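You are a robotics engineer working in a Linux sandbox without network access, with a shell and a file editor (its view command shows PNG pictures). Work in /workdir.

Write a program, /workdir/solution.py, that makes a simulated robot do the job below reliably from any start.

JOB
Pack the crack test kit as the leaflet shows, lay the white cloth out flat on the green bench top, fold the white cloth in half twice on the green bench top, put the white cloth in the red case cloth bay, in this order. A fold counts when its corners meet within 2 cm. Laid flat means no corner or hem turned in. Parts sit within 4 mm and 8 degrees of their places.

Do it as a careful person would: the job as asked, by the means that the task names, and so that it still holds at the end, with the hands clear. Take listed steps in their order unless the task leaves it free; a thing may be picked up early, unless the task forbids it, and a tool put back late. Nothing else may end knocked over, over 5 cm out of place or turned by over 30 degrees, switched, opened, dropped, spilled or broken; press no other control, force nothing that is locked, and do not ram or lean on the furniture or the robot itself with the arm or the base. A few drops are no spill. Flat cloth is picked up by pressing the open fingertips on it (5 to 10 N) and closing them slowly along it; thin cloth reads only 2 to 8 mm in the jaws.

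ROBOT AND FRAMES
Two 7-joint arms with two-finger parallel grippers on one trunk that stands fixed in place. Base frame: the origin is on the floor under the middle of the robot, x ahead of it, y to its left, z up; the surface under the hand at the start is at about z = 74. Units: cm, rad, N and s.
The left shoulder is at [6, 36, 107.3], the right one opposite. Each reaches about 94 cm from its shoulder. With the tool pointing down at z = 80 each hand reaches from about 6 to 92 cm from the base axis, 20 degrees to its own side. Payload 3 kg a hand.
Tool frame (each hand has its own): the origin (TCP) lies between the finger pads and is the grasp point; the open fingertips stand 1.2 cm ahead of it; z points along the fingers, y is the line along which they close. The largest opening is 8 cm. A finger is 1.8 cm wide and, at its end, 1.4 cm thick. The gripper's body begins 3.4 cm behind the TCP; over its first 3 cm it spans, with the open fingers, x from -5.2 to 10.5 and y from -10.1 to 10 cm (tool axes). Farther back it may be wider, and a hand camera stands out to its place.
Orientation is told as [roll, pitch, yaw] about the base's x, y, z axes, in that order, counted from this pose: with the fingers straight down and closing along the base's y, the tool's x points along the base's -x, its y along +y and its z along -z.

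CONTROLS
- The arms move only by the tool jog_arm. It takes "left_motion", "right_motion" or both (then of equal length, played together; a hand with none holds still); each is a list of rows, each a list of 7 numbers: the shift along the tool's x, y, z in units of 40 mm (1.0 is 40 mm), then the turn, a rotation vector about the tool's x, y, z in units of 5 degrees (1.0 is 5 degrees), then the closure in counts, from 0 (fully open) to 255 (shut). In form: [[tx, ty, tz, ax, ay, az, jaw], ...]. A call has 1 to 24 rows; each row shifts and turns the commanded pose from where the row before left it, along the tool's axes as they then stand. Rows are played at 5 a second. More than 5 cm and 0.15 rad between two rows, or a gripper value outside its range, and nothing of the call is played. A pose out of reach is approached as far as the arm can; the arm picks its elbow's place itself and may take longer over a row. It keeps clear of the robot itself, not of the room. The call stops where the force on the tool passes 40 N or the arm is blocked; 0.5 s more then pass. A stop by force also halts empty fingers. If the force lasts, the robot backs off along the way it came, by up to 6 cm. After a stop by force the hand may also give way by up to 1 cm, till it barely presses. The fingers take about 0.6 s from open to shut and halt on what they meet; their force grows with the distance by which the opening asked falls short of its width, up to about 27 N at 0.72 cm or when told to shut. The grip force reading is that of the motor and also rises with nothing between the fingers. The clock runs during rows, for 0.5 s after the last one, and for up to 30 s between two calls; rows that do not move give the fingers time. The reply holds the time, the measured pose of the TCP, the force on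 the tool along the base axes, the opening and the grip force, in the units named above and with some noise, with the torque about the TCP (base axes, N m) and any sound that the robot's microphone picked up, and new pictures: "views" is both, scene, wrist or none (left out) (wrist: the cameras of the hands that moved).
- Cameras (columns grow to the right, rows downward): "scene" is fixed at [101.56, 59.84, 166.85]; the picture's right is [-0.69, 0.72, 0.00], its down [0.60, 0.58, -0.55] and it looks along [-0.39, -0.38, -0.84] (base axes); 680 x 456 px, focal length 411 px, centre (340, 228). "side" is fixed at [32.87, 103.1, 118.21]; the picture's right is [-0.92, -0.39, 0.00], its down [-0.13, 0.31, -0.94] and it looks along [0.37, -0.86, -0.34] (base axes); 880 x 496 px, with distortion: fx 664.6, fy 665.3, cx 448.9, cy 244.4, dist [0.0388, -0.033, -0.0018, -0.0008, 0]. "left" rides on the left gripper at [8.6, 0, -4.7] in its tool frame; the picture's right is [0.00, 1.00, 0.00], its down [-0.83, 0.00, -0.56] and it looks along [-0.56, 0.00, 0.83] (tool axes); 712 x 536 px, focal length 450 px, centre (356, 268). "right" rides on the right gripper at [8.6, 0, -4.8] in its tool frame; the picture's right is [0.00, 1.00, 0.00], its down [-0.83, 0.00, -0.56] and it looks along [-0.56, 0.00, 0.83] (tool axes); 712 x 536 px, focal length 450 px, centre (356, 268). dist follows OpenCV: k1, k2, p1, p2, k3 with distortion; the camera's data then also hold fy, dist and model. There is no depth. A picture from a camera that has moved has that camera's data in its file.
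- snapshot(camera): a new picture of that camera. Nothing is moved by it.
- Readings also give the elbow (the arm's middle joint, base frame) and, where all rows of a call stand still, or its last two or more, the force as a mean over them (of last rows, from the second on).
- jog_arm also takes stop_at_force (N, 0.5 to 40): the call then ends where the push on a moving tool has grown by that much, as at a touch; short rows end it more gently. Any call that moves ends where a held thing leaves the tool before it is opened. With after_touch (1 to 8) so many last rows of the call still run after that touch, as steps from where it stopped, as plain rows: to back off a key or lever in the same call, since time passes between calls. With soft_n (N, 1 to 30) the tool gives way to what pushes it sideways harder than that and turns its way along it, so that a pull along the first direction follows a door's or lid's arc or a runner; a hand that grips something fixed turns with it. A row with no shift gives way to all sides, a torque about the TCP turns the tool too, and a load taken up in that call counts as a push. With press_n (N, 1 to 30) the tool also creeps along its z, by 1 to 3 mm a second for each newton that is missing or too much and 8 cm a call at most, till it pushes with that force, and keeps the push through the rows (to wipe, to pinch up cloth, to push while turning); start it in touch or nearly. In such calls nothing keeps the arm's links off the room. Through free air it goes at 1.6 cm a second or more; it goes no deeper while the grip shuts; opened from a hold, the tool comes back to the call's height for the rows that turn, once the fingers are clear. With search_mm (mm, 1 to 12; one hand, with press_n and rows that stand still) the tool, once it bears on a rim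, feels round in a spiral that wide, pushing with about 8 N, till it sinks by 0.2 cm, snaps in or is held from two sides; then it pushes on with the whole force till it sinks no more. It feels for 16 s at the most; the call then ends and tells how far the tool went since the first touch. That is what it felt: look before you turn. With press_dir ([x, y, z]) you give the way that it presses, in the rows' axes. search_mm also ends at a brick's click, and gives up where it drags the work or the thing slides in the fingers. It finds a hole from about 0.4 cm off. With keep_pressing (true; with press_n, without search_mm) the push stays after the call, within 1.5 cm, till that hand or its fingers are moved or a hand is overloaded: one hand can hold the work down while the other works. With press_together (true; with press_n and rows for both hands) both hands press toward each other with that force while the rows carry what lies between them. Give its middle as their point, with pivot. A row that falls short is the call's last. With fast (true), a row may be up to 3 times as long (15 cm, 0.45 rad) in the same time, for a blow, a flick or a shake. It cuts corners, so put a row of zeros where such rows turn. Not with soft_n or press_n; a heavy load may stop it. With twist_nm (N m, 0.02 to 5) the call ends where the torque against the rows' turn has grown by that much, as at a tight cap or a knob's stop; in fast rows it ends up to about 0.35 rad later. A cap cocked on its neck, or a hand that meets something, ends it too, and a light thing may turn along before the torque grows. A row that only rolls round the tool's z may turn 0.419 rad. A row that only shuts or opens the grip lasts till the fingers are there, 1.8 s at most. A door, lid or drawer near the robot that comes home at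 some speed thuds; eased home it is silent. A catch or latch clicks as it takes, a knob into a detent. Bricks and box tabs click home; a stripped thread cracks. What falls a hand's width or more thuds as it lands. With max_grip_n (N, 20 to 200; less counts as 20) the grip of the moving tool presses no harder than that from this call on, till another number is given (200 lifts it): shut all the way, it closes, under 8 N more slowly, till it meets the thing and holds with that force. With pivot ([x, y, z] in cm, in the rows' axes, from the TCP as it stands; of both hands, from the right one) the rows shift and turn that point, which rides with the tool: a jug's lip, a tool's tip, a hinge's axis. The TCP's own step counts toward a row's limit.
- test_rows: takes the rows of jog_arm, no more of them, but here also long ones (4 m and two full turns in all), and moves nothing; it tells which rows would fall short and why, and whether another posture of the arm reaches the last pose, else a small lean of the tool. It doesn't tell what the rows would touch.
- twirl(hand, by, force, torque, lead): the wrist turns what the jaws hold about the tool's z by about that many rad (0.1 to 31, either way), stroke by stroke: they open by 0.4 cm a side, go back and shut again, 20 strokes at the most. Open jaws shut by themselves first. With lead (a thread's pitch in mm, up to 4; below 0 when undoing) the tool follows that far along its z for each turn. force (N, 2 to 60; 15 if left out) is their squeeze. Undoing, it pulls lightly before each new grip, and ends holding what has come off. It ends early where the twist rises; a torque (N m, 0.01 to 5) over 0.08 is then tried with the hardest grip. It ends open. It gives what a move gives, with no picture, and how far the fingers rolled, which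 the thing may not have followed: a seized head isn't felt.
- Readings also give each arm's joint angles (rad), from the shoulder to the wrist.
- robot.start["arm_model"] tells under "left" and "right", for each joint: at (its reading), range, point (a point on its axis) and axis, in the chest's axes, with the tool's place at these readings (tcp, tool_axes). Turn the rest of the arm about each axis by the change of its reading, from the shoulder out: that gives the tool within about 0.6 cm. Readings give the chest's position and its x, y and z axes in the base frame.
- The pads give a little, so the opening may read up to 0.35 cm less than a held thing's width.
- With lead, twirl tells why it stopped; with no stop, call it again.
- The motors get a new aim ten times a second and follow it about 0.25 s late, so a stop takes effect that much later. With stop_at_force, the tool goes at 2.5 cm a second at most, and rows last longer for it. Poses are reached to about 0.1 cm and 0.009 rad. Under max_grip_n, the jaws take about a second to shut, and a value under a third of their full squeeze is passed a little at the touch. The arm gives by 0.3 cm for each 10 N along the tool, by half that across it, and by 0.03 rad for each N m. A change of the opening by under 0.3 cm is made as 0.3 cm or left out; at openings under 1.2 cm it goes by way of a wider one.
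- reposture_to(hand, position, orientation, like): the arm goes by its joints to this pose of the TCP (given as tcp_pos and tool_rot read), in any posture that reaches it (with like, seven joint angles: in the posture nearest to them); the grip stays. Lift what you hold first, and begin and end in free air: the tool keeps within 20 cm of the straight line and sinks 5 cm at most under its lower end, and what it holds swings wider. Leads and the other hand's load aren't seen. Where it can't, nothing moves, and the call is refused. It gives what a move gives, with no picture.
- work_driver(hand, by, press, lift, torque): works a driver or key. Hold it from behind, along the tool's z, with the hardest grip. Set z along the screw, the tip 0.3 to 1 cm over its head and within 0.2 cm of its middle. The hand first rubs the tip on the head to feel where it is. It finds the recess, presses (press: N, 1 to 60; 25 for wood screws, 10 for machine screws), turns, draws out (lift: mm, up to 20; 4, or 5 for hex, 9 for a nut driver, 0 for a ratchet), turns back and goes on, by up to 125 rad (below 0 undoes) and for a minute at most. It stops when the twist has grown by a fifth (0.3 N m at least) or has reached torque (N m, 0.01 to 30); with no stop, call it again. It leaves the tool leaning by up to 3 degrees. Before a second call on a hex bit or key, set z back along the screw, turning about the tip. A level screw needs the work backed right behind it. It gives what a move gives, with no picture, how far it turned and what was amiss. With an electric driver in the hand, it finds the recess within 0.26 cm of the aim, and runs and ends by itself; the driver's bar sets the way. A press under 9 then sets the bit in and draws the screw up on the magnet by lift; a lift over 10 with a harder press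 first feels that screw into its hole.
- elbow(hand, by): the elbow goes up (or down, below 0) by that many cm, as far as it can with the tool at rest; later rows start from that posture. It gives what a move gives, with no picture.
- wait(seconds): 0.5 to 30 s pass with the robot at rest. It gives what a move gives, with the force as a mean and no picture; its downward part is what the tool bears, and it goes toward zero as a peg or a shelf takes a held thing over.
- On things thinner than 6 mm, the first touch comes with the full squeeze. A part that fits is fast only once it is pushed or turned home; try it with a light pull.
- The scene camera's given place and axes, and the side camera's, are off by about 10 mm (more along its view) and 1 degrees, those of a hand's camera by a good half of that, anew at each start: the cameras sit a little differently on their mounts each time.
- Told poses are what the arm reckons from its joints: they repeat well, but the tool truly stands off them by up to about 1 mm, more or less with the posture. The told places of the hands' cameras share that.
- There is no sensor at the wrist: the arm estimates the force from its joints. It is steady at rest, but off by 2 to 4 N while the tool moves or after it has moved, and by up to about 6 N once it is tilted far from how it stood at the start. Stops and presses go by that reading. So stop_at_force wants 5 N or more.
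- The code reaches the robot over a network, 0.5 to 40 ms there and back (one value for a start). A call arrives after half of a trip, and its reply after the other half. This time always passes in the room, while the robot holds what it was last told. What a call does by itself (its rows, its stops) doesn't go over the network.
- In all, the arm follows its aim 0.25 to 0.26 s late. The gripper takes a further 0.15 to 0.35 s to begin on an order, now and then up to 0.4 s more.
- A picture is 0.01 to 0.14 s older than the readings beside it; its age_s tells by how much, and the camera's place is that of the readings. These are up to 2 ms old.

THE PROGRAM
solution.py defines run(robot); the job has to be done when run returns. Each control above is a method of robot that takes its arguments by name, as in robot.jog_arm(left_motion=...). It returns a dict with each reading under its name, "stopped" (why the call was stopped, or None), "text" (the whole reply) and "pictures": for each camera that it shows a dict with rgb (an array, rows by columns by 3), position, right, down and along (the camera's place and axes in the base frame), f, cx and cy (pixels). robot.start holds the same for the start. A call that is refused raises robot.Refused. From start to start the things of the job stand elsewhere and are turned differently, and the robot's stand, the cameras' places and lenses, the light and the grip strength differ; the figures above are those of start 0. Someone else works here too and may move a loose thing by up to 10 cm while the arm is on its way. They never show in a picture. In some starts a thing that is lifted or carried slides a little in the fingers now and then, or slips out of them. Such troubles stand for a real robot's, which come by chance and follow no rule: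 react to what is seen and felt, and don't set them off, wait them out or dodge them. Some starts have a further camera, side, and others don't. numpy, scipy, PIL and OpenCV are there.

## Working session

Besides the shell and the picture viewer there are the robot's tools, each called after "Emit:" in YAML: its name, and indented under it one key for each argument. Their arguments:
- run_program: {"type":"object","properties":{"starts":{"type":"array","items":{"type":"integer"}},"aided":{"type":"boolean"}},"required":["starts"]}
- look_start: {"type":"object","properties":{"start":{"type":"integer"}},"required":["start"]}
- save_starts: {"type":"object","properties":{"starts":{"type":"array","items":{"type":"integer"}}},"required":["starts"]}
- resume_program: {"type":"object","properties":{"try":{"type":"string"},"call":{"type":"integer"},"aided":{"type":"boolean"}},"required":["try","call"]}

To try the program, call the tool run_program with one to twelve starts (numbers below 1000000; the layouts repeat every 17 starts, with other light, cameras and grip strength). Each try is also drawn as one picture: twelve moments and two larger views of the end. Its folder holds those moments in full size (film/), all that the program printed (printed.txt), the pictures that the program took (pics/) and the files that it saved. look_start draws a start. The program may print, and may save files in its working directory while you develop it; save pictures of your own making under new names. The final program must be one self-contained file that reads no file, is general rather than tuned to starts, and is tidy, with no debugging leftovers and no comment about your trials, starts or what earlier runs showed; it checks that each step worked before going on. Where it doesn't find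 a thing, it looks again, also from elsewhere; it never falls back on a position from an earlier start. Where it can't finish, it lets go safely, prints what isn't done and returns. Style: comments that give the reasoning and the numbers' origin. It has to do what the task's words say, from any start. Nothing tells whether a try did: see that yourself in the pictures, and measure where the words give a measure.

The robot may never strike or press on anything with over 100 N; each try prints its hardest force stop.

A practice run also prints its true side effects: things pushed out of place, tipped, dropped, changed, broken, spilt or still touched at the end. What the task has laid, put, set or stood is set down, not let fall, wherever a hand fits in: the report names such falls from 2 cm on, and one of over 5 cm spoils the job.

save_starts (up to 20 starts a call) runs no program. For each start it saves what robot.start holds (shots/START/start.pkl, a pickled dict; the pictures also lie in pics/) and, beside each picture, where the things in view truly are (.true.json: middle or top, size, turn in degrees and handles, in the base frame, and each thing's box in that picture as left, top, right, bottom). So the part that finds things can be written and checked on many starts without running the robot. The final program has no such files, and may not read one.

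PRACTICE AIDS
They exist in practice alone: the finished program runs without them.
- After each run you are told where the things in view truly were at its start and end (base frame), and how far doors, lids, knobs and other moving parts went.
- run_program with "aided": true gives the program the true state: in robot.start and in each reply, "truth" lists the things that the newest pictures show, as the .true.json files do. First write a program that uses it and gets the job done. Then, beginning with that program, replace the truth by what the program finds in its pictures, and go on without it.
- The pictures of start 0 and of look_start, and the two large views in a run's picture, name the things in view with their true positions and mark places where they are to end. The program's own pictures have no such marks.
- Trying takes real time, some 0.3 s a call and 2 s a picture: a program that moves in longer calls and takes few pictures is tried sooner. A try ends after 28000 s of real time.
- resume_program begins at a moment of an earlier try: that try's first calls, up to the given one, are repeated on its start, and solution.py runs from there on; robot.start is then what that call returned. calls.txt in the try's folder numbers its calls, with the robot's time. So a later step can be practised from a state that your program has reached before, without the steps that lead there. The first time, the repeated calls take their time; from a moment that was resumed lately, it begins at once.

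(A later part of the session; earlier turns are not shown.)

Emit:
run_program:
  starts: [51,52,53,54,55,56,59,61,62,65,66,67]
  aided: true

```text
start 51: the program ran to its end; ended at 643 s after 312 calls; force stops 0; side effects: none; picture: runs/054_start51/film.png
truly, at the start (base frame, cm): blue cleaner can middle [62.3, -3.9, 81.5], turned 177.0 degrees; red dye can middle [53.9, 6.2, 81.5], turned 50.0 degrees; white developer can middle [69.1, 4.5, 81.5], turned 162.0 degrees; inspection torch middle [83.4, 5.4, 79.6], turned -112.0 degrees; stand magnifier middle [79.1, 14.3, 76.3], turned 12.0 degrees; brass block brush middle [61.7, 12.3, 76.0], turned 2.0 degrees; white cloth middle [64.5, -20.3, 74.6], its own corners [[53.1, -20.0, 74.2], [47.1, -36.6, 74.1], [78.0, -23.4, 74.1], [82.1, -2.6, 74.1]], 54% lying open; green bench top top [70.5, 5.0, 74.0], turned -90.0 degrees; red case cloth bay top [55.9, 38.8, 74.4], turned -90.0 degrees; red case middle [60.5, 35.0, 76.4], turned -90.0 degrees; test kit leaflet middle [92.4, 44.8, 87.3], turned -90.0 degrees
truly, at the end (base frame, cm): blue cleaner can middle [72.6, 45.5, 81.9], turned 176.0 degrees; red dye can middle [72.5, 36.0, 81.9], turned 50.0 degrees; white developer can middle [72.6, 26.5, 81.9], turned 162.0 degrees; inspection torch middle [64.7, 23.7, 80.0], turned -112.0 degrees; stand magnifier middle [58.5, 23.7, 76.7], turned 12.0 degrees; brass block brush middle [49.6, 23.7, 76.4], turned -90.0 degrees; white cloth middle [63.8, -4.5, 74.2], its own corners [[44.5, -13.4, 74.1], [81.6, -13.6, 74.6], [82.2, -13.0, 74.1], [45.4, -12.9, 74.1]], 50% lying open; green bench top top [70.5, 5.0, 74.0], turned -90.0 degrees; red case cloth bay top [55.9, 38.8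, 74.4], turned -90.0 degrees; red case middle [60.5, 35.0, 76.4], turned -90.0 degrees
0 5 2.4 2.5 4.2 packed 214 flat 1.0 strip 1.5/1.4 MISHAP RuntimeError: cap

start 52: the program ran to its end; ended at 417 s after 240 calls; force stops 0; side effects: none; picture: runs/054_start52/film.png
truly, at the start (base frame, cm): blue cleaner can middle [44.2, 1.9, 81.5], turned -177.0 degrees; red dye can middle [59.7, -5.0, 81.5], turned -22.0 degrees; white developer can middle [68.3, -8.5, 81.5], turned -19.0 degrees; inspection torch middle [53.0, -16.0, 79.6], turned 59.0 degrees; stand magnifier middle [66.2, 4.3, 76.3], turned -122.0 degrees; brass block brush middle [40.2, -16.1, 76.0], turned -31.0 degrees; white cloth middle [55.8, -35.0, 74.6], its own corners [[45.0, -31.4, 74.2], [34.5, -45.6, 74.1], [67.9, -41.7, 74.1], [77.8, -23.0, 74.1]], 54% lying open; green bench top top [65.5, -5.0, 74.0], turned -90.0 degrees; red case cloth bay top [50.9, 28.8, 74.4], turned -90.0 degrees; red case middle [55.5, 25.0, 76.4], turned -90.0 degrees; test kit leaflet middle [84.6, 33.9, 87.3], turned -90.0 degrees
truly, at the end (base frame, cm): blue cleaner can middle [67.5, 35.4, 81.9], turned -177.0 degrees; red dye can middle [67.6, 25.9, 81.9], turned -21.0 degrees; white developer can middle [67.5, 16.4, 81.9], turned -19.0 degrees; inspection torch middle [59.7, 13.6, 80.0], turned 82.0 degrees; stand magnifier middle [53.4, 13.6, 76.7], turned 39.0 degrees; brass block brush middle [44.9, -7.9, 75.3], turned 26.0 degrees; white cloth middle [55.8, -35.0, 74.6], its own corners [[45.0, -31.4, 74.2], [34.5, -45.6, 74.1], [67.9, -41.7, 74.1], [77.8, -23.0, 74.1]], 54% lying open; green bench top top [65.5, -5.0, 74.0], turned -90.0 degrees; red case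 cloth bay top [50.9, 28.8, 74.4], turned -90.0 degrees; red case middle [55.5, 25.0, 76.4], turned -90.0 degrees
0 6 2.4 2.5 2.6  <run_path>.Unfinished: the brush is not in its pocket

start 53: the program ran to its end; ended at 495 s after 248 calls; force stops 0; side effects: none; picture: runs/054_start53/film.png
truly, at the start (base frame, cm): blue cleaner can middle [62.7, -0.9, 81.5], turned 39.0 degrees; red dye can middle [53.6, 5.8, 81.5], turned -50.0 degrees; white developer can middle [44.2, 0.7, 81.5], turned -156.0 degrees; inspection torch middle [71.4, 9.2, 79.6], turned 99.0 degrees; stand magnifier middle [55.2, -7.4, 76.3], turned -77.0 degrees; brass block brush middle [42.8, -10.8, 76.0], turned -20.0 degrees; white cloth middle [60.1, -25.0, 74.6], its own corners [[48.9, -22.8, 74.2], [40.4, -38.3, 74.1], [73.2, -30.1, 74.1], [80.2, -10.2, 74.1]], 54% lying open; green bench top top [65.5, 0.0, 74.0], turned -90.0 degrees; red case cloth bay top [50.9, 33.8, 74.4], turned -90.0 degrees; red case middle [55.5, 30.0, 76.4], turned -90.0 degrees
truly, at the end (base frame, cm): blue cleaner can middle [67.6, 40.5, 81.9], turned 40.0 degrees; red dye can middle [67.6, 30.9, 81.9], turned -73.0 degrees; white developer can middle [67.6, 21.5, 81.9], turned -157.0 degrees; inspection torch middle [59.7, 18.6, 80.0], turned 110.0 degrees; stand magnifier middle [53.5, 18.6, 76.7], turned -77.0 degrees; brass block brush middle [44.6, 18.7, 76.4], turned 90.0 degrees; white cloth middle [51.0, 34.0, 74.9], its own corners [[59.2, 23.6, 74.7], [59.5, 26.5, 75.8], [60.4, 27.8, 75.0], [59.5, 23.3, 74.5]], 27% lying open; green bench top top [65.5, 0.0, 74.0], turned -90.0 degrees; red case cloth bay top [50.9, 33.8, 74.4], turned -90.0 degrees
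1 5 2.9 2.5 4.2 packed 230 flat 0.99 strip 1.4/1.1 square 14.8 turned 15.2 bay 4.6

start 54: the program ran to its end; ended at 613 s after 306 calls; force stops 0; side effects: none; picture: runs/054_start54/film.png
truly, at the start (base frame, cm): blue cleaner can middle [37.2, -11.1, 81.5], turned 73.0 degrees; red dye can middle [57.2, -3.4, 81.5], turned 30.0 degrees; white developer can middle [56.6, -12.1, 81.5], turned -7.0 degrees; inspection torch middle [71.7, -6.1, 79.6], turned 84.0 degrees; stand magnifier middle [49.1, -3.9, 76.3], turned -22.0 degrees; brass block brush middle [43.0, -17.3, 76.0], turned -88.0 degrees; white cloth middle [51.9, -35.9, 74.6], its own corners [[40.6, -33.9, 74.2], [32.3, -49.5, 74.1], [64.8, -41.0, 74.1], [71.9, -21.0, 74.1]], 54% lying open; red case cloth bay top [45.9, 23.8, 74.4], turned -90.0 degrees; test kit leaflet middle [79.0, 28.4, 87.3], turned -90.0 degrees; red case middle [50.5, 20.0, 76.4], turned -90.0 degrees
truly, at the end (base frame, cm): blue cleaner can middle [62.5, 30.5, 81.9], turned 73.0 degrees; red dye can middle [62.5, 21.0, 81.9], turned 29.0 degrees; white developer can middle [62.5, 11.4, 81.9], turned -7.0 degrees; inspection torch middle [54.7, 8.6, 80.0], turned 96.0 degrees; stand magnifier middle [48.5, 8.6, 76.7], turned -10.0 degrees; brass block brush middle [39.6, 8.6, 76.4], turned -90.0 degrees; white cloth middle [45.9, 24.8, 75.0], its own corners [[54.8, 14.7, 74.6], [53.8, 15.3, 76.8], [42.7, 33.1, 76.3], [54.9, 14.8, 74.5]], 25% lying open; red case cloth bay top [45.9, 23.8, 74.4], turned -90.0 degrees
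0 5 2.9 0.5 2.6 packed 292 flat 0.99 strip 0.9/0.9 square 21.2 turned 21.3 bay 22.0

start 55: the program ran to its end; ended at 178 s after 99 calls; force stops 0; side effects: none; picture: runs/054_start55/film.png
truly, at the start (base frame, cm): blue cleaner can middle [42.8, -0.1, 81.5], turned 172.0 degrees; red dye can middle [51.5, 7.1, 81.5], turned 2.0 degrees; white developer can middle [62.9, 5.4, 81.5], turned 22.0 degrees; inspection torch middle [75.2, 5.0, 79.6], turned -5.0 degrees; stand magnifier middle [64.2, -1.6, 76.3], turned -1.0 degrees; brass block brush middle [52.8, -4.5, 76.0], turned -30.0 degrees; white cloth middle [62.6, -30.4, 74.6], its own corners [[51.7, -26.7, 74.2], [41.2, -40.9, 74.1], [74.6, -37.3, 74.1], [84.5, -18.4, 74.1]], 54% lying open; green bench top top [65.5, 0.0, 74.0], turned -90.0 degrees; red case cloth bay top [50.9, 33.8, 74.4], turned -90.0 degrees; red case middle [55.5, 30.0, 76.4], turned -90.0 degrees; test kit leaflet middle [86.5, 30.5, 87.3], turned -93.0 degrees
truly, at the end (base frame, cm): blue cleaner can middle [67.6, 40.4, 81.9], turned 172.0 degrees; red dye can middle [67.5, 31.0, 81.9], turned 2.0 degrees; white developer can middle [67.6, 21.5, 81.9], turned 22.0 degrees; inspection torch middle [59.7, 18.7, 80.0], turned -6.0 degrees; stand magnifier middle [64.2, -1.6, 76.3], turned -1.0 degrees; brass block brush middle [52.8, -4.5, 76.0], turned -30.0 degrees; white cloth middle [62.6, -30.4, 74.6], its own corners [[51.7, -26.7, 74.2], [41.2, -40.9, 74.1], [74.6, -37.3, 74.1], [84.5, -18.4, 74.1]], 54% lying open; green bench top top [65.5, 0.0, 74.0], turned -90.0 degrees; red case cloth bay top [50.9, 33.9, 74.4], turned -90.0 degrees; red case middle [55.5, 30.0, 76.4], turned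 -90.0 degrees; test kit leaflet middle [86.5, 30.5, 87.3], turned -93.0 degrees
1 5 2.9 2.5 2.6  <run_path>.Unfinished: no hand can get at the magnifier

start 56: the program ran to its end; ended at 550 s after 280 calls; force stops 0; side effects: none; picture: runs/054_start56/film.png
truly, at the start (base frame, cm): blue cleaner can middle [61.9, 8.2, 81.5], turned 164.0 degrees; red dye can middle [66.8, -1.0, 81.5], turned 25.0 degrees; white developer can middle [44.6, 1.7, 81.5], turned 43.0 degrees; inspection torch middle [54.7, 10.8, 79.6], turned -81.0 degrees; stand magnifier middle [38.5, 15.0, 76.3], turned -17.0 degrees; brass block brush middle [46.7, 11.2, 76.0], turned 71.0 degrees; white cloth middle [59.8, -27.9, 74.6], its own corners [[48.9, -24.7, 74.2], [38.7, -38.7, 74.1], [72.0, -34.5, 74.1], [81.5, -15.5, 74.1]], 53% lying open; green bench top top [65.5, 5.0, 74.0], turned -90.0 degrees; red case cloth bay top [50.9, 38.8, 74.4], turned -90.0 degrees; red case middle [55.5, 35.0, 76.4], turned -90.0 degrees; test kit leaflet middle [85.0, 34.4, 87.3], turned -89.0 degrees
truly, at the end (base frame, cm): blue cleaner can middle [67.6, 45.5, 81.9], turned 164.0 degrees; red dye can middle [67.6, 36.0, 81.9], turned 25.0 degrees; white developer can middle [67.6, 26.5, 81.9], turned 43.0 degrees; inspection torch middle [59.7, 23.7, 80.0], turned -81.0 degrees; stand magnifier middle [53.6, 23.6, 76.7], turned -97.0 degrees; brass block brush middle [44.5, 23.6, 76.5], turned 90.0 degrees; white cloth middle [50.9, 37.3, 75.5], its own corners [[58.8, 27.2, 76.9], [58.8, 32.3, 76.6], [53.3, 43.0, 74.5], [59.8, 27.2, 76.8]], 24% lying open; green bench top top [65.5, 5.0, 74.0], turned -90.0 degrees; red case cloth bay top [50.9, 38.9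, 74.4], turned -90.0 degrees; red case middle [55.5, 35.0, 76.4], turned -90.0 degrees; test kit leaflet middle [85.0, 34.4, 87.3], turned -89.0 degrees
0 5 2.9 2.5 2.6 packed 212 flat 1.0 strip 1.3/1.0 square 24.3 turned 24.3 dropped 23.2 dropped 21.4 dropped 19.9 <run_path>.Unfinished: the cloth does not lie within the bay

start 59: the program ran to its end; ended at 588 s after 300 calls; force stops 0; side effects: none; picture: runs/054_start59/film.png
truly, at the start (base frame, cm): blue cleaner can middle [53.9, 13.1, 81.5], turned 120.0 degrees; red dye can middle [63.8, 7.8, 81.5], turned -47.0 degrees; white developer can middle [62.3, -0.2, 81.5], turned -178.0 degrees; inspection torch middle [72.0, 5.9, 79.6], turned -177.0 degrees; stand magnifier middle [77.5, -2.4, 76.3], turned 78.0 degrees; brass block brush middle [50.5, 0.2, 76.0], turned 30.0 degrees; white cloth middle [65.1, -22.1, 74.6], its own corners [[53.8, -20.7, 74.2], [46.1, -36.3, 74.1], [78.3, -26.7, 74.1], [84.5, -6.4, 74.1]], 53% lying open; green bench top top [75.5, 5.0, 74.0], turned -90.0 degrees; red case cloth bay top [60.9, 38.8, 74.4], turned -90.0 degrees; red case middle [65.5, 35.0, 76.4], turned -90.0 degrees
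truly, at the end (base frame, cm): blue cleaner can middle [77.6, 45.5, 81.9], turned 121.0 degrees; red dye can middle [77.5, 35.9, 81.9], turned -48.0 degrees; white developer can middle [77.5, 26.4, 81.9], turned 177.0 degrees; inspection torch middle [69.8, 23.6, 80.0], turned -177.0 degrees; stand magnifier middle [63.4, 23.6, 76.7], turned 89.0 degrees; brass block brush middle [54.7, 23.6, 76.4], turned 90.0 degrees; white cloth middle [72.5, -15.2, 74.3], its own corners [[89.1, -2.1, 74.6], [77.6, -35.4, 74.8], [48.6, -23.8, 74.1], [67.7, 7.0, 76.2]], 81% lying open; green bench top top [75.5, 5.0, 74.0], turned -90.0 degrees; red case cloth bay top [60.9, 38.8, 74.4], turned -90.0 degrees
0 5 2.9 0.5 4.2 packed 211 <run_path>.Unfinished: the cloth does not lie flat

start 61: the program ran to its end; ended at 495 s after 251 calls; force stops 0; side effects: none; picture: runs/054_start61/film.png
truly, at the start (base frame, cm): blue cleaner can middle [46.1, -1.8, 81.5], turned 44.0 degrees; red dye can middle [36.8, -11.2, 81.5], turned -18.0 degrees; white developer can middle [59.7, 1.7, 81.5], turned 50.0 degrees; inspection torch middle [45.9, 5.9, 79.6], turned 58.0 degrees; stand magnifier middle [54.5, -10.5, 76.3], turned 14.0 degrees; brass block brush middle [35.8, 2.9, 76.0], turned 47.0 degrees; white cloth middle [57.4, -35.6, 74.6], its own corners [[47.4, -29.9, 74.2], [34.4, -41.8, 74.1], [68.0, -44.5, 74.1], [81.2, -28.0, 74.1]], 54% lying open; green bench top top [60.5, -5.0, 74.0], turned -90.0 degrees; red case cloth bay top [45.9, 28.8, 74.4], turned -90.0 degrees; red case middle [50.5, 25.0, 76.4], turned -90.0 degrees; test kit leaflet middle [80.9, 36.3, 87.3], turned -90.0 degrees
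truly, at the end (base frame, cm): blue cleaner can middle [62.6, 35.5, 81.9], turned 21.0 degrees; red dye can middle [62.6, 25.9, 81.9], turned -18.0 degrees; white developer can middle [62.6, 16.5, 81.9], turned 49.0 degrees; inspection torch middle [54.8, 13.7, 80.0], turned 70.0 degrees; stand magnifier middle [48.4, 13.5, 76.7], turned 14.0 degrees; brass block brush middle [39.4, 13.6, 76.5], turned 90.0 degrees; white cloth middle [45.4, 28.4, 75.0], its own corners [[52.7, 18.8, 74.6], [53.5, 20.8, 75.9], [50.3, 20.2, 75.0], [54.4, 19.5, 74.5]], 26% lying open; green bench top top [60.5, -5.0, 74.0], turned -90.0 degrees; red case cloth bay top [45.9, 28.8, 74.4], turned -90.0 degrees
1 6 2.9 0.5 2.6 packed 224 flat 0.98 strip 3.4/2.4 square 19.3 turned 19.3 bay 4.2

start 62: the program ran to its end; ended at 640 s after 313 calls; force stops 1, the hardest at 40 N; side effects: kit cloth is still touched; picture: runs/054_start62/film.png
truly, at the start (base frame, cm): blue cleaner can middle [53.0, -1.3, 81.5], turned 112.0 degrees; red dye can middle [74.9, -15.7, 81.5], turned 174.0 degrees; white developer can middle [67.5, -6.1, 81.5], turned 19.0 degrees; inspection torch middle [44.6, -13.0, 79.6], turned 113.0 degrees; stand magnifier middle [54.1, -12.1, 76.3], turned 167.0 degrees; brass block brush middle [75.2, -3.6, 76.0], turned 17.0 degrees; white cloth middle [65.3, -37.2, 74.6], its own corners [[54.1, -34.5, 74.2], [44.9, -49.4, 74.2], [77.9, -43.1, 74.1], [86.2, -23.5, 74.1]], 54% lying open; green bench top top [70.5, -10.0, 74.0], turned -90.0 degrees; red case cloth bay top [55.9, 23.8, 74.4], turned -90.0 degrees; red case middle [60.5, 20.0, 76.4], turned -90.0 degrees; test kit leaflet middle [91.0, 25.3, 87.3], turned -92.0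 degrees
truly, at the end (base frame, cm): blue cleaner can middle [72.6, 30.4, 81.9], turned 112.0 degrees; red dye can middle [72.5, 21.0, 81.9], turned -140.0 degrees; white developer can middle [72.6, 11.4, 81.9], turned 19.0 degrees; inspection torch middle [64.7, 8.5, 80.0], turned 146.0 degrees; stand magnifier middle [58.5, 8.5, 76.7], turned 167.0 degrees; brass block brush middle [49.5, 8.6, 76.5], turned 90.0 degrees; white cloth middle [61.9, -28.1, 74.2], its own corners [[42.9, -9.1, 74.1], [44.2, -46.1, 74.2], [75.0, -46.9, 74.1], [75.2, -14.2, 74.1]], 89% lying open; green bench top top [70.5, -10.0, 74.0], turned -90.0 degrees; red case cloth bay top [55.9, 23.8, 74.4], turned -90.0 degrees; red case middle [60.5, 20.0, 76.4], turned -90.0 degrees; test kit leaflet middle [91.0, 25.3, 87.3], turned -92.0 degrees
0 5 2.9 0.5 4.2 packed 241 RuntimeError: cap

start 65: the program ran to its end; ended at 643 s after 321 calls; force stops 0; side effects: none; picture: runs/054_start65/film.png
truly, at the start (base frame, cm): blue cleaner can middle [47.8, 9.8, 81.5], turned -33.0 degrees; red dye can middle [28.6, -4.8, 81.5], turned 111.0 degrees; white developer can middle [57.6, 8.9, 81.5], turned 161.0 degrees; inspection torch middle [46.4, -5.0, 79.6], turned -57.0 degrees; stand magnifier middle [31.2, 6.5, 76.3], turned 35.0 degrees; brass block brush middle [38.3, 2.7, 76.0], turned -9.0 degrees; white cloth middle [51.3, -22.9, 74.6], its own corners [[40.0, -21.6, 74.2], [32.4, -37.3, 74.1], [64.5, -27.2, 74.1], [70.5, -6.8, 74.1]], 54% lying open; green bench top top [55.5, 5.0, 74.0], turned -90.0 degrees; red case cloth bay top [40.9, 38.8, 74.4], turned -90.0 degrees; red case middle [45.5, 35.0, 76.4], turned -90.0 degrees; test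 kit leaflet middle [74.3, 44.5, 87.3], turned -91.0 degrees
truly, at the end (base frame, cm): blue cleaner can middle [57.6, 45.5, 81.9], turned -10.0 degrees; red dye can middle [57.5, 35.9, 81.9], turned 111.0 degrees; white developer can middle [57.5, 26.4, 81.9], turned 160.0 degrees; inspection torch middle [49.7, 23.5, 80.0], turned -35.0 degrees; stand magnifier middle [43.6, 23.6, 76.7], turned 58.0 degrees; brass block brush middle [34.8, 23.6, 76.5], turned 90.0 degrees; white cloth middle [58.2, -8.9, 74.1], its own corners [[78.4, 9.2, 74.1], [73.4, -25.2, 75.5], [39.1, -26.5, 74.3], [41.3, 10.5, 74.4]], 100% lying open; green bench top top [55.5, 5.0, 74.0], turned -90.0 degrees; red case cloth bay top [40.9, 38.8, 74.4], turned -90.0 degrees; red case middle [45.5, 35.0, 76.4], turned -90.0 degrees
0 6 2.9 0.5 2.6 packed 216 RuntimeError: cap

start 66: the program ran to its end; ended at 362 s after 224 calls; force stops 0; side effects: none; picture: runs/054_start66/film.png
truly, at the start (base frame, cm): blue cleaner can middle [51.5, 18.0, 81.5], turned -11.0 degrees; red dye can middle [56.6, 4.2, 81.5], turned 56.0 degrees; white developer can middle [76.7, 16.5, 81.5], turned 130.0 degrees; inspection torch middle [65.5, 19.1, 79.6], turned 94.0 degrees; stand magnifier middle [48.1, 8.2, 76.3], turned 114.0 degrees; brass block brush middle [70.7, 7.7, 76.0], turned -67.0 degrees; white cloth middle [60.2, -17.9, 74.6], its own corners [[48.9, -16.2, 74.2], [41.0, -32.0, 74.1], [73.3, -22.6, 74.1], [79.7, -2.3, 74.1]], 53% lying open; green bench top top [65.5, 10.0, 74.0], turned -90.0 degrees; red case cloth bay top [50.9, 43.8, 74.4], turned -90.0 degrees; red case middle [55.5, 40.0, 76.4], turned -90.0 degrees
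truly, at the end (base frame, cm): blue cleaner can middle [67.6, 50.4, 81.9], turned -9.0 degrees; red dye can middle [67.6, 40.9, 81.9], turned 58.0 degrees; white developer can middle [67.6, 31.4, 81.9], turned 130.0 degrees; inspection torch middle [59.7, 28.7, 80.0], turned 94.0 degrees; stand magnifier middle [53.4, 28.6, 76.7], turned -178.0 degrees; brass block brush middle [62.1, 19.9, 75.3], turned -69.0 degrees; white cloth middle [60.2, -17.9, 74.6], its own corners [[48.9, -16.2, 74.2], [41.0, -32.0, 74.1], [73.3, -22.6, 74.1], [79.7, -2.3, 74.1]], 53% lying open; green bench top top [65.5, 10.0, 74.0], turned -90.0 degrees; red case cloth bay top [50.9, 43.8, 74.4], turned -90.0 degrees; red case middle [55.5, 40.0, 76.4], turned -90.0 degrees; test kit leaflet middle [84.2, 51.2, 87.3], turned -92.0 degrees
1 6 2.9 2.5 2.6  <run_path>.Unfinished: the brush is not in its pocket

start 67: the program ran to its end; ended at 640 s after 325 calls; force stops 1, the hardest at 40 N; side effects: none; picture: runs/054_start67/film.png
truly, at the start (base frame, cm): blue cleaner can middle [46.8, -1.9, 81.5], turned 161.0 degrees; red dye can middle [62.2, 6.4, 81.5], turned 62.0 degrees; white developer can middle [79.2, -1.1, 81.5], turned -156.0 degrees; inspection torch middle [54.9, -10.1, 79.6], turned 177.0 degrees; stand magnifier middle [70.6, -8.3, 76.3], turned -158.0 degrees; brass block brush middle [73.1, 8.8, 76.0], turned -126.0 degrees; white cloth middle [63.9, -31.1, 74.6], its own corners [[52.7, -28.3, 74.2], [43.5, -43.4, 74.1], [76.5, -37.0, 74.1], [84.8, -17.4, 74.1]], 54% lying open; green bench top top [70.5, 0.0, 74.0], turned -90.0 degrees; red case cloth bay top [55.9, 33.8, 74.4], turned -90.0 degrees; red case middle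 [60.5, 30.0, 76.4], turned -90.0 degrees; test kit leaflet middle [91.0, 38.6, 87.3], turned -89.0 degrees
truly, at the end (base frame, cm): blue cleaner can middle [72.5, 40.4, 81.9], turned 161.0 degrees; red dye can middle [72.5, 30.9, 81.9], turned 62.0 degrees; white developer can middle [72.5, 21.5, 81.9], turned -156.0 degrees; inspection torch middle [64.7, 18.6, 80.0], turned -160.0 degrees; stand magnifier middle [58.6, 18.6, 76.7], turned -134.0 degrees; brass block brush middle [49.6, 18.6, 76.4], turned -90.0 degrees; white cloth middle [55.4, -13.4, 74.2], its own corners [[37.3, -2.6, 74.2], [59.0, -30.3, 74.2], [59.5, -33.7, 74.1], [37.3, -3.5, 74.3]], 53% lying open; green bench top top [70.5, 0.0, 74.0], turned -90.0 degrees; red case cloth bay top [55.9, 33.8, 74.4], turned -90.0 degrees
1 5 2.9 2.5 2.6 packed 213 flat 1.0 strip 1.1/0.9 MISHAP RuntimeError: cap
```

```bash
cd /workdir; for n in 53 54 56 61 51 67; do echo == $n; awk '/CLOTH flat/{f=1} f' runs/054_start$n/notes.txt | awk '/CLOTH turned|MISHAP/{exit} {print}' | grep -v -E "folding_place" | cut -c1-200 | head -34; done
```

```text
== 53
[170 313s] CLOTH flat 0.99 [[37.2, 1.1, 74.1], [38.2, -36.1, 74.1], [75.0, -35.1, 74.1], [74.2, 1.7, 74.2]] 0.99 74.60
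[174 320s] Sheet.stripe  -> -0.30
[174 320s] Sheet.stripe  -> 0.85
[180 330s] pinch  -> ()
[180 330s] pinch_middle_line  -> True
[188 356s] CLOTH strip 1.4/1.1 [[45.6, 4.1, 74.1], [44.9, -33.2, 74.3], [45.1, -34.3, 74.1], [44.5, 3.2, 74.1]] 0.53 75.60
[188 356s] Sheet.misfit  -> (0.25 1.54 1.64)
[195 376s] slide (right P[53.3, -15.1, 75.5] y0.01 t0.00 r0.00 g8.0 [6.9, 0.6] 1.81) -> None
[201 390s] Sheet.edge  -> -0.05
[201 390s] Sheet.edge  -> 0.35
[201 390s] Sheet.edge  -> 0.60
[207 406s] pinch  -> ()
[207 406s] pinch_far_end  -> True
[210 410s] Sheet.edge  -> -0.20
[210 410s] Sheet.edge  -> -0.50
[210 410s] Sheet.edge  -> 0.05
[210 410s] near end [ 45.58 -27.1 ] 0.24 {'left': np.float64(0.2000000000000135), 'right': np.float64(0.5000000000000124)}
[217 428s] CLOTH square 14.8 [[44.8, -26.1, 74.1], [46.6, -25.8, 76.1], [56.5, -17.0, 74.5], [45.8, -26.9, 74.1]] 0.27 77.40
[217 428s] Sheet.misfit  -> (0.04 1.19 1.00)
[226 448s] slide (right P[52.1, -15.9, 75.8] y0.19 t0.00 r0.00 g8.0 [-8.18, 7.84] 1.37) -> None
== 54
[205 376s] CLOTH flat 0.99 [[32.5, -4.7, 74.1], [32.9, -42.0, 74.1], [69.9, -41.3, 74.1], [69.3, -4.4, 74.1]] 0.99 74.80
[209 384s] Sheet.stripe  -> -0.25
[209 384s] Sheet.stripe  -> 0.35
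[214 404s] pinch  -> ()
[214 404s] pinch_middle_line  -> True
[224 431s] CLOTH strip 0.9/0.9 [[40.5, -5.7, 74.1], [39.5, -43.1, 74.3], [39.8, -44.0, 74.1], [40.0, -6.5, 74.3]] 0.53 75.60
[224 431s] Sheet.misfit  -> (-0.21 1.74 1.57)
[231 454s] slide (right P[48.3, -24.9, 75.5] y0.01 t0.00 r0.00 g8.0 [5.48, -6.87] 2.06) -> None
[239 470s] Sheet.edge  -> -0.00
[239 470s] Sheet.edge  -> 0.50
[239 470s] Sheet.edge  -> 0.05
[244 484s] pinch  -> ()
[244 484s] pinch_far_end  -> True
[247 488s] Sheet.edge  -> -0.70
[247 488s] Sheet.edge  -> 0.15
[247 488s] Sheet.edge  -> -0.90
[247 488s] near end [ 41.37 -46.48] 0.41 {'left': np.float64(0.7000000000000117), 'right': np.float64(-0.14999999999998526)}
[255 508s] CLOTH square 21.2 [[41.5, -46.2, 74.2], [41.6, -44.6, 76.8], [52.4, -28.0, 75.3], [42.3, -46.3, 74.2]] 0.27 78.00
[255 508s] Sheet.misfit  -> (-0.48 0.80 0.60)
[262 522s] slide (right P[46.3, -34.3, 75.8] y0.37 t0.00 r0.00 g8.0 [-5.2, 16.46] 1.21) -> None
== 56
[165 295s] CLOTH flat 1.00 [[37.5, 5.0, 74.1], [36.6, -32.1, 74.1], [72.8, -32.9, 74.7], [74.4, 4.3, 74.2]] 1.00 75.00
[169 303s] Sheet.stripe  -> -0.45
[169 303s] Sheet.stripe  -> 0.45
[174 322s] pinch  -> ()
[174 322s] pinch_middle_line  -> True
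[182 346s] CLOTH strip 1.3/1.0 [[45.8, 9.5, 74.1], [44.6, -27.8, 74.3], [45.1, -28.7, 74.2], [44.7, 8.9, 74.1]] 0.53 75.60
[182 346s] Sheet.misfit  -> (-0.07 1.52 1.39)
[189 366s] slide (right P[53.6, -9.7, 75.5] y0.01 t0.00 r0.00 g8.0 [5.01, -0.86] 1.56) -> None
[195 379s] Sheet.edge  -> -0.20
[195 379s] Sheet.edge  -> 0.35
[195 379s] Sheet.edge  -> -0.00
[200 393s] pinch  -> ()
[200 393s] pinch_far_end  -> True
[203 398s] Sheet.edge  -> -0.70
[203 398s] Sheet.edge  -> -0.15
[203 398s] Sheet.edge  -> -1.15
[203 398s] near end [ 41.16 -18.02] -0.08 {'left': np.float64(0.7000000000000117), 'right': np.float64(0.15000000000001368)}
[213 433s] CLOTH square 24.3 [[41.4, -18.6, 74.2], [40.7, -17.4, 75.6], [60.8, -4.3, 75.4], [41.0, -18.4, 74.1]] 0.26 77.70
[213 433s] Sheet.misfit  -> (0.12 2.19 2.39)
[220 446s] slide (right P[50.5, -9.2, 75.8] y-0.11 t0.00 r0.00 g8.0 [-6.56, 6.28] 1.68) -> None
== 61
[172 309s] CLOTH flat 0.98 [[32.8, 0.8, 74.1], [33.0, -36.4, 74.1], [69.8, -35.9, 74.1], [69.7, 0.6, 74.1]] 0.98 75.10
[176 318s] Sheet.stripe  -> -0.30
[176 318s] Sheet.stripe  -> 0.95
[182 329s] pinch  -> ()
[182 329s] pinch_middle_line  -> True
[190 354s] CLOTH strip 3.4/2.4 [[42.4, -0.1, 74.1], [39.9, -37.6, 74.3], [40.9, -39.8, 74.1], [39.8, -2.3, 74.2]] 0.52 75.60
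[190 354s] Sheet.misfit  -> (0.29 2.94 2.61)
[197 374s] slide (right P[48.8, -19.8, 75.5] y0.00 t0.00 r0.00 g8.0 [10.51, 2.53] 1.82) -> None
[205 390s] Sheet.edge  -> -0.05
[205 390s] Sheet.edge  -> -0.05
[205 390s] Sheet.edge  -> 0.45
[211 402s] pinch  -> ()
[211 402s] pinch_far_end  -> True
[214 406s] Sheet.edge  -> -0.85
[214 406s] Sheet.edge  -> -1.95
[214 406s] Sheet.edge  -> -1.10
[214 406s] near end [ 45.73 -29.1 ] 0.27 {'left': np.float64(0.8500000000000112), 'right': np.float64(1.9500000000000073)}
[221 427s] CLOTH square 19.3 [[43.4, -27.8, 74.1], [45.6, -28.0, 75.3], [56.4, -13.6, 76.0], [45.7, -29.6, 74.1]] 0.26 77.40
[221 427s] Sheet.misfit  -> (0.04 0.69 1.74)
[230 446s] slide (right P[50.9, -18.8, 75.8] y0.17 t0.00 r0.00 g8.0 [-9.63, 5.85] 1.40) -> None
== 51
[194 371s] CLOTH flat 1.00 [[39.7, 10.4, 74.1], [40.9, -26.7, 74.2], [77.7, -26.8, 74.1], [76.6, 10.2, 74.1]] 1.00 75.00
[198 378s] Sheet.stripe  -> -0.20
[198 378s] Sheet.stripe  -> 0.90
[203 393s] pinch  -> ()
[203 393s] pinch_middle_line  -> True
[211 418s] CLOTH strip 1.5/1.4 [[50.2, 9.9, 74.1], [49.5, -27.7, 74.3], [50.2, -28.9, 74.1], [50.2, 8.4, 74.2]] 0.52 75.40
[211 418s] Sheet.misfit  -> (-0.07 2.21 0.87)
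[218 440s] slide (right P[58.7, -9.8, 75.5] y-0.00 t0.00 r0.00 g8.0 [2.85, 5.13] 1.57) -> None
[224 452s] Sheet.edge  -> -0.10
[224 452s] Sheet.edge  -> 0.85
[224 452s] Sheet.edge  -> 0.85
[229 466s] STOP stopped in row 3 (left hand): the held thing left the tool; the commanded pose is now the measured one
[232 472s] pinch  -> (left)
[232 472s] pinch_far_end  -> False
[239 489s] Sheet.edge  -> -0.45
[239 489s] Sheet.edge  -> 1.55
[239 489s] Sheet.edge  -> 0.75
[247 504s] pinch  -> (left)
[247 504s] pinch_far_end  -> False
[257 524s] slide (right P[64.5, -3.9, 75.5] y1.46 t0.00 r0.00 g8.0 [-2.99, -0.72] 0.11) -> None
[263 537s] Sheet.edge  -> -0.65
[263 537s] Sheet.edge  -> 0.95
[263 537s] Sheet.edge  -> 0.85
[271 552s] pinch  -> (left)
[271 552s] pinch_far_end  -> False
[278 570s] Sheet.edge  -> -0.55
[278 570s] Sheet.edge  -> 1.90
[278 570s] Sheet.edge  -> 0.85
[286 582s] pinch  -> (left)
[286 582s] pinch_far_end  -> False
== 67
[165 295s] CLOTH flat 1.00 [[40.7, 3.8, 74.1], [42.6, -33.7, 74.1], [79.9, -31.5, 74.1], [77.5, 5.3, 74.1]] 1.00 74.80
[169 303s] Sheet.stripe  -> -0.30
[169 303s] Sheet.stripe  -> 0.65
[175 315s] pinch  -> ()
[175 315s] pinch_middle_line  -> True
[183 339s] CLOTH strip 1.1/0.9 [[50.2, 4.3, 74.2], [49.4, -33.3, 74.3], [49.7, -34.1, 74.1], [49.5, 3.5, 74.3]] 0.53 75.60
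[183 339s] Sheet.misfit  -> (-0.30 1.96 1.54)
[190 360s] slide (right P[58.1, -14.9, 75.5] y0.02 t0.00 r0.00 g8.0 [1.27, 5.3] 1.55) -> None
[199 375s] slide (right P[59.3, -9.4, 75.5] y1.53 t0.00 r0.00 g8.0 [0.11, -0.28] 0.04) -> None
[208 390s] slide (right P[59.4, -9.5, 75.5] y1.56 t0.00 r0.00 g8.0 [0.05, -0.18] 0.01) -> None
[217 404s] slide (right P[59.5, -9.5, 75.5] y1.56 t0.00 r0.00 g8.0 [-0.05, -0.14] 0.01) -> None
[226 419s] slide (right P[59.5, -9.5, 75.5] y1.56 t0.00 r0.00 g8.0 [-0.12, -0.11] 0.01) -> None
[235 435s] slide (right P[59.5, -9.6, 75.5] y1.56 t0.00 r0.00 g8.0 [-0.07, -0.05] 0.01) -> None
```

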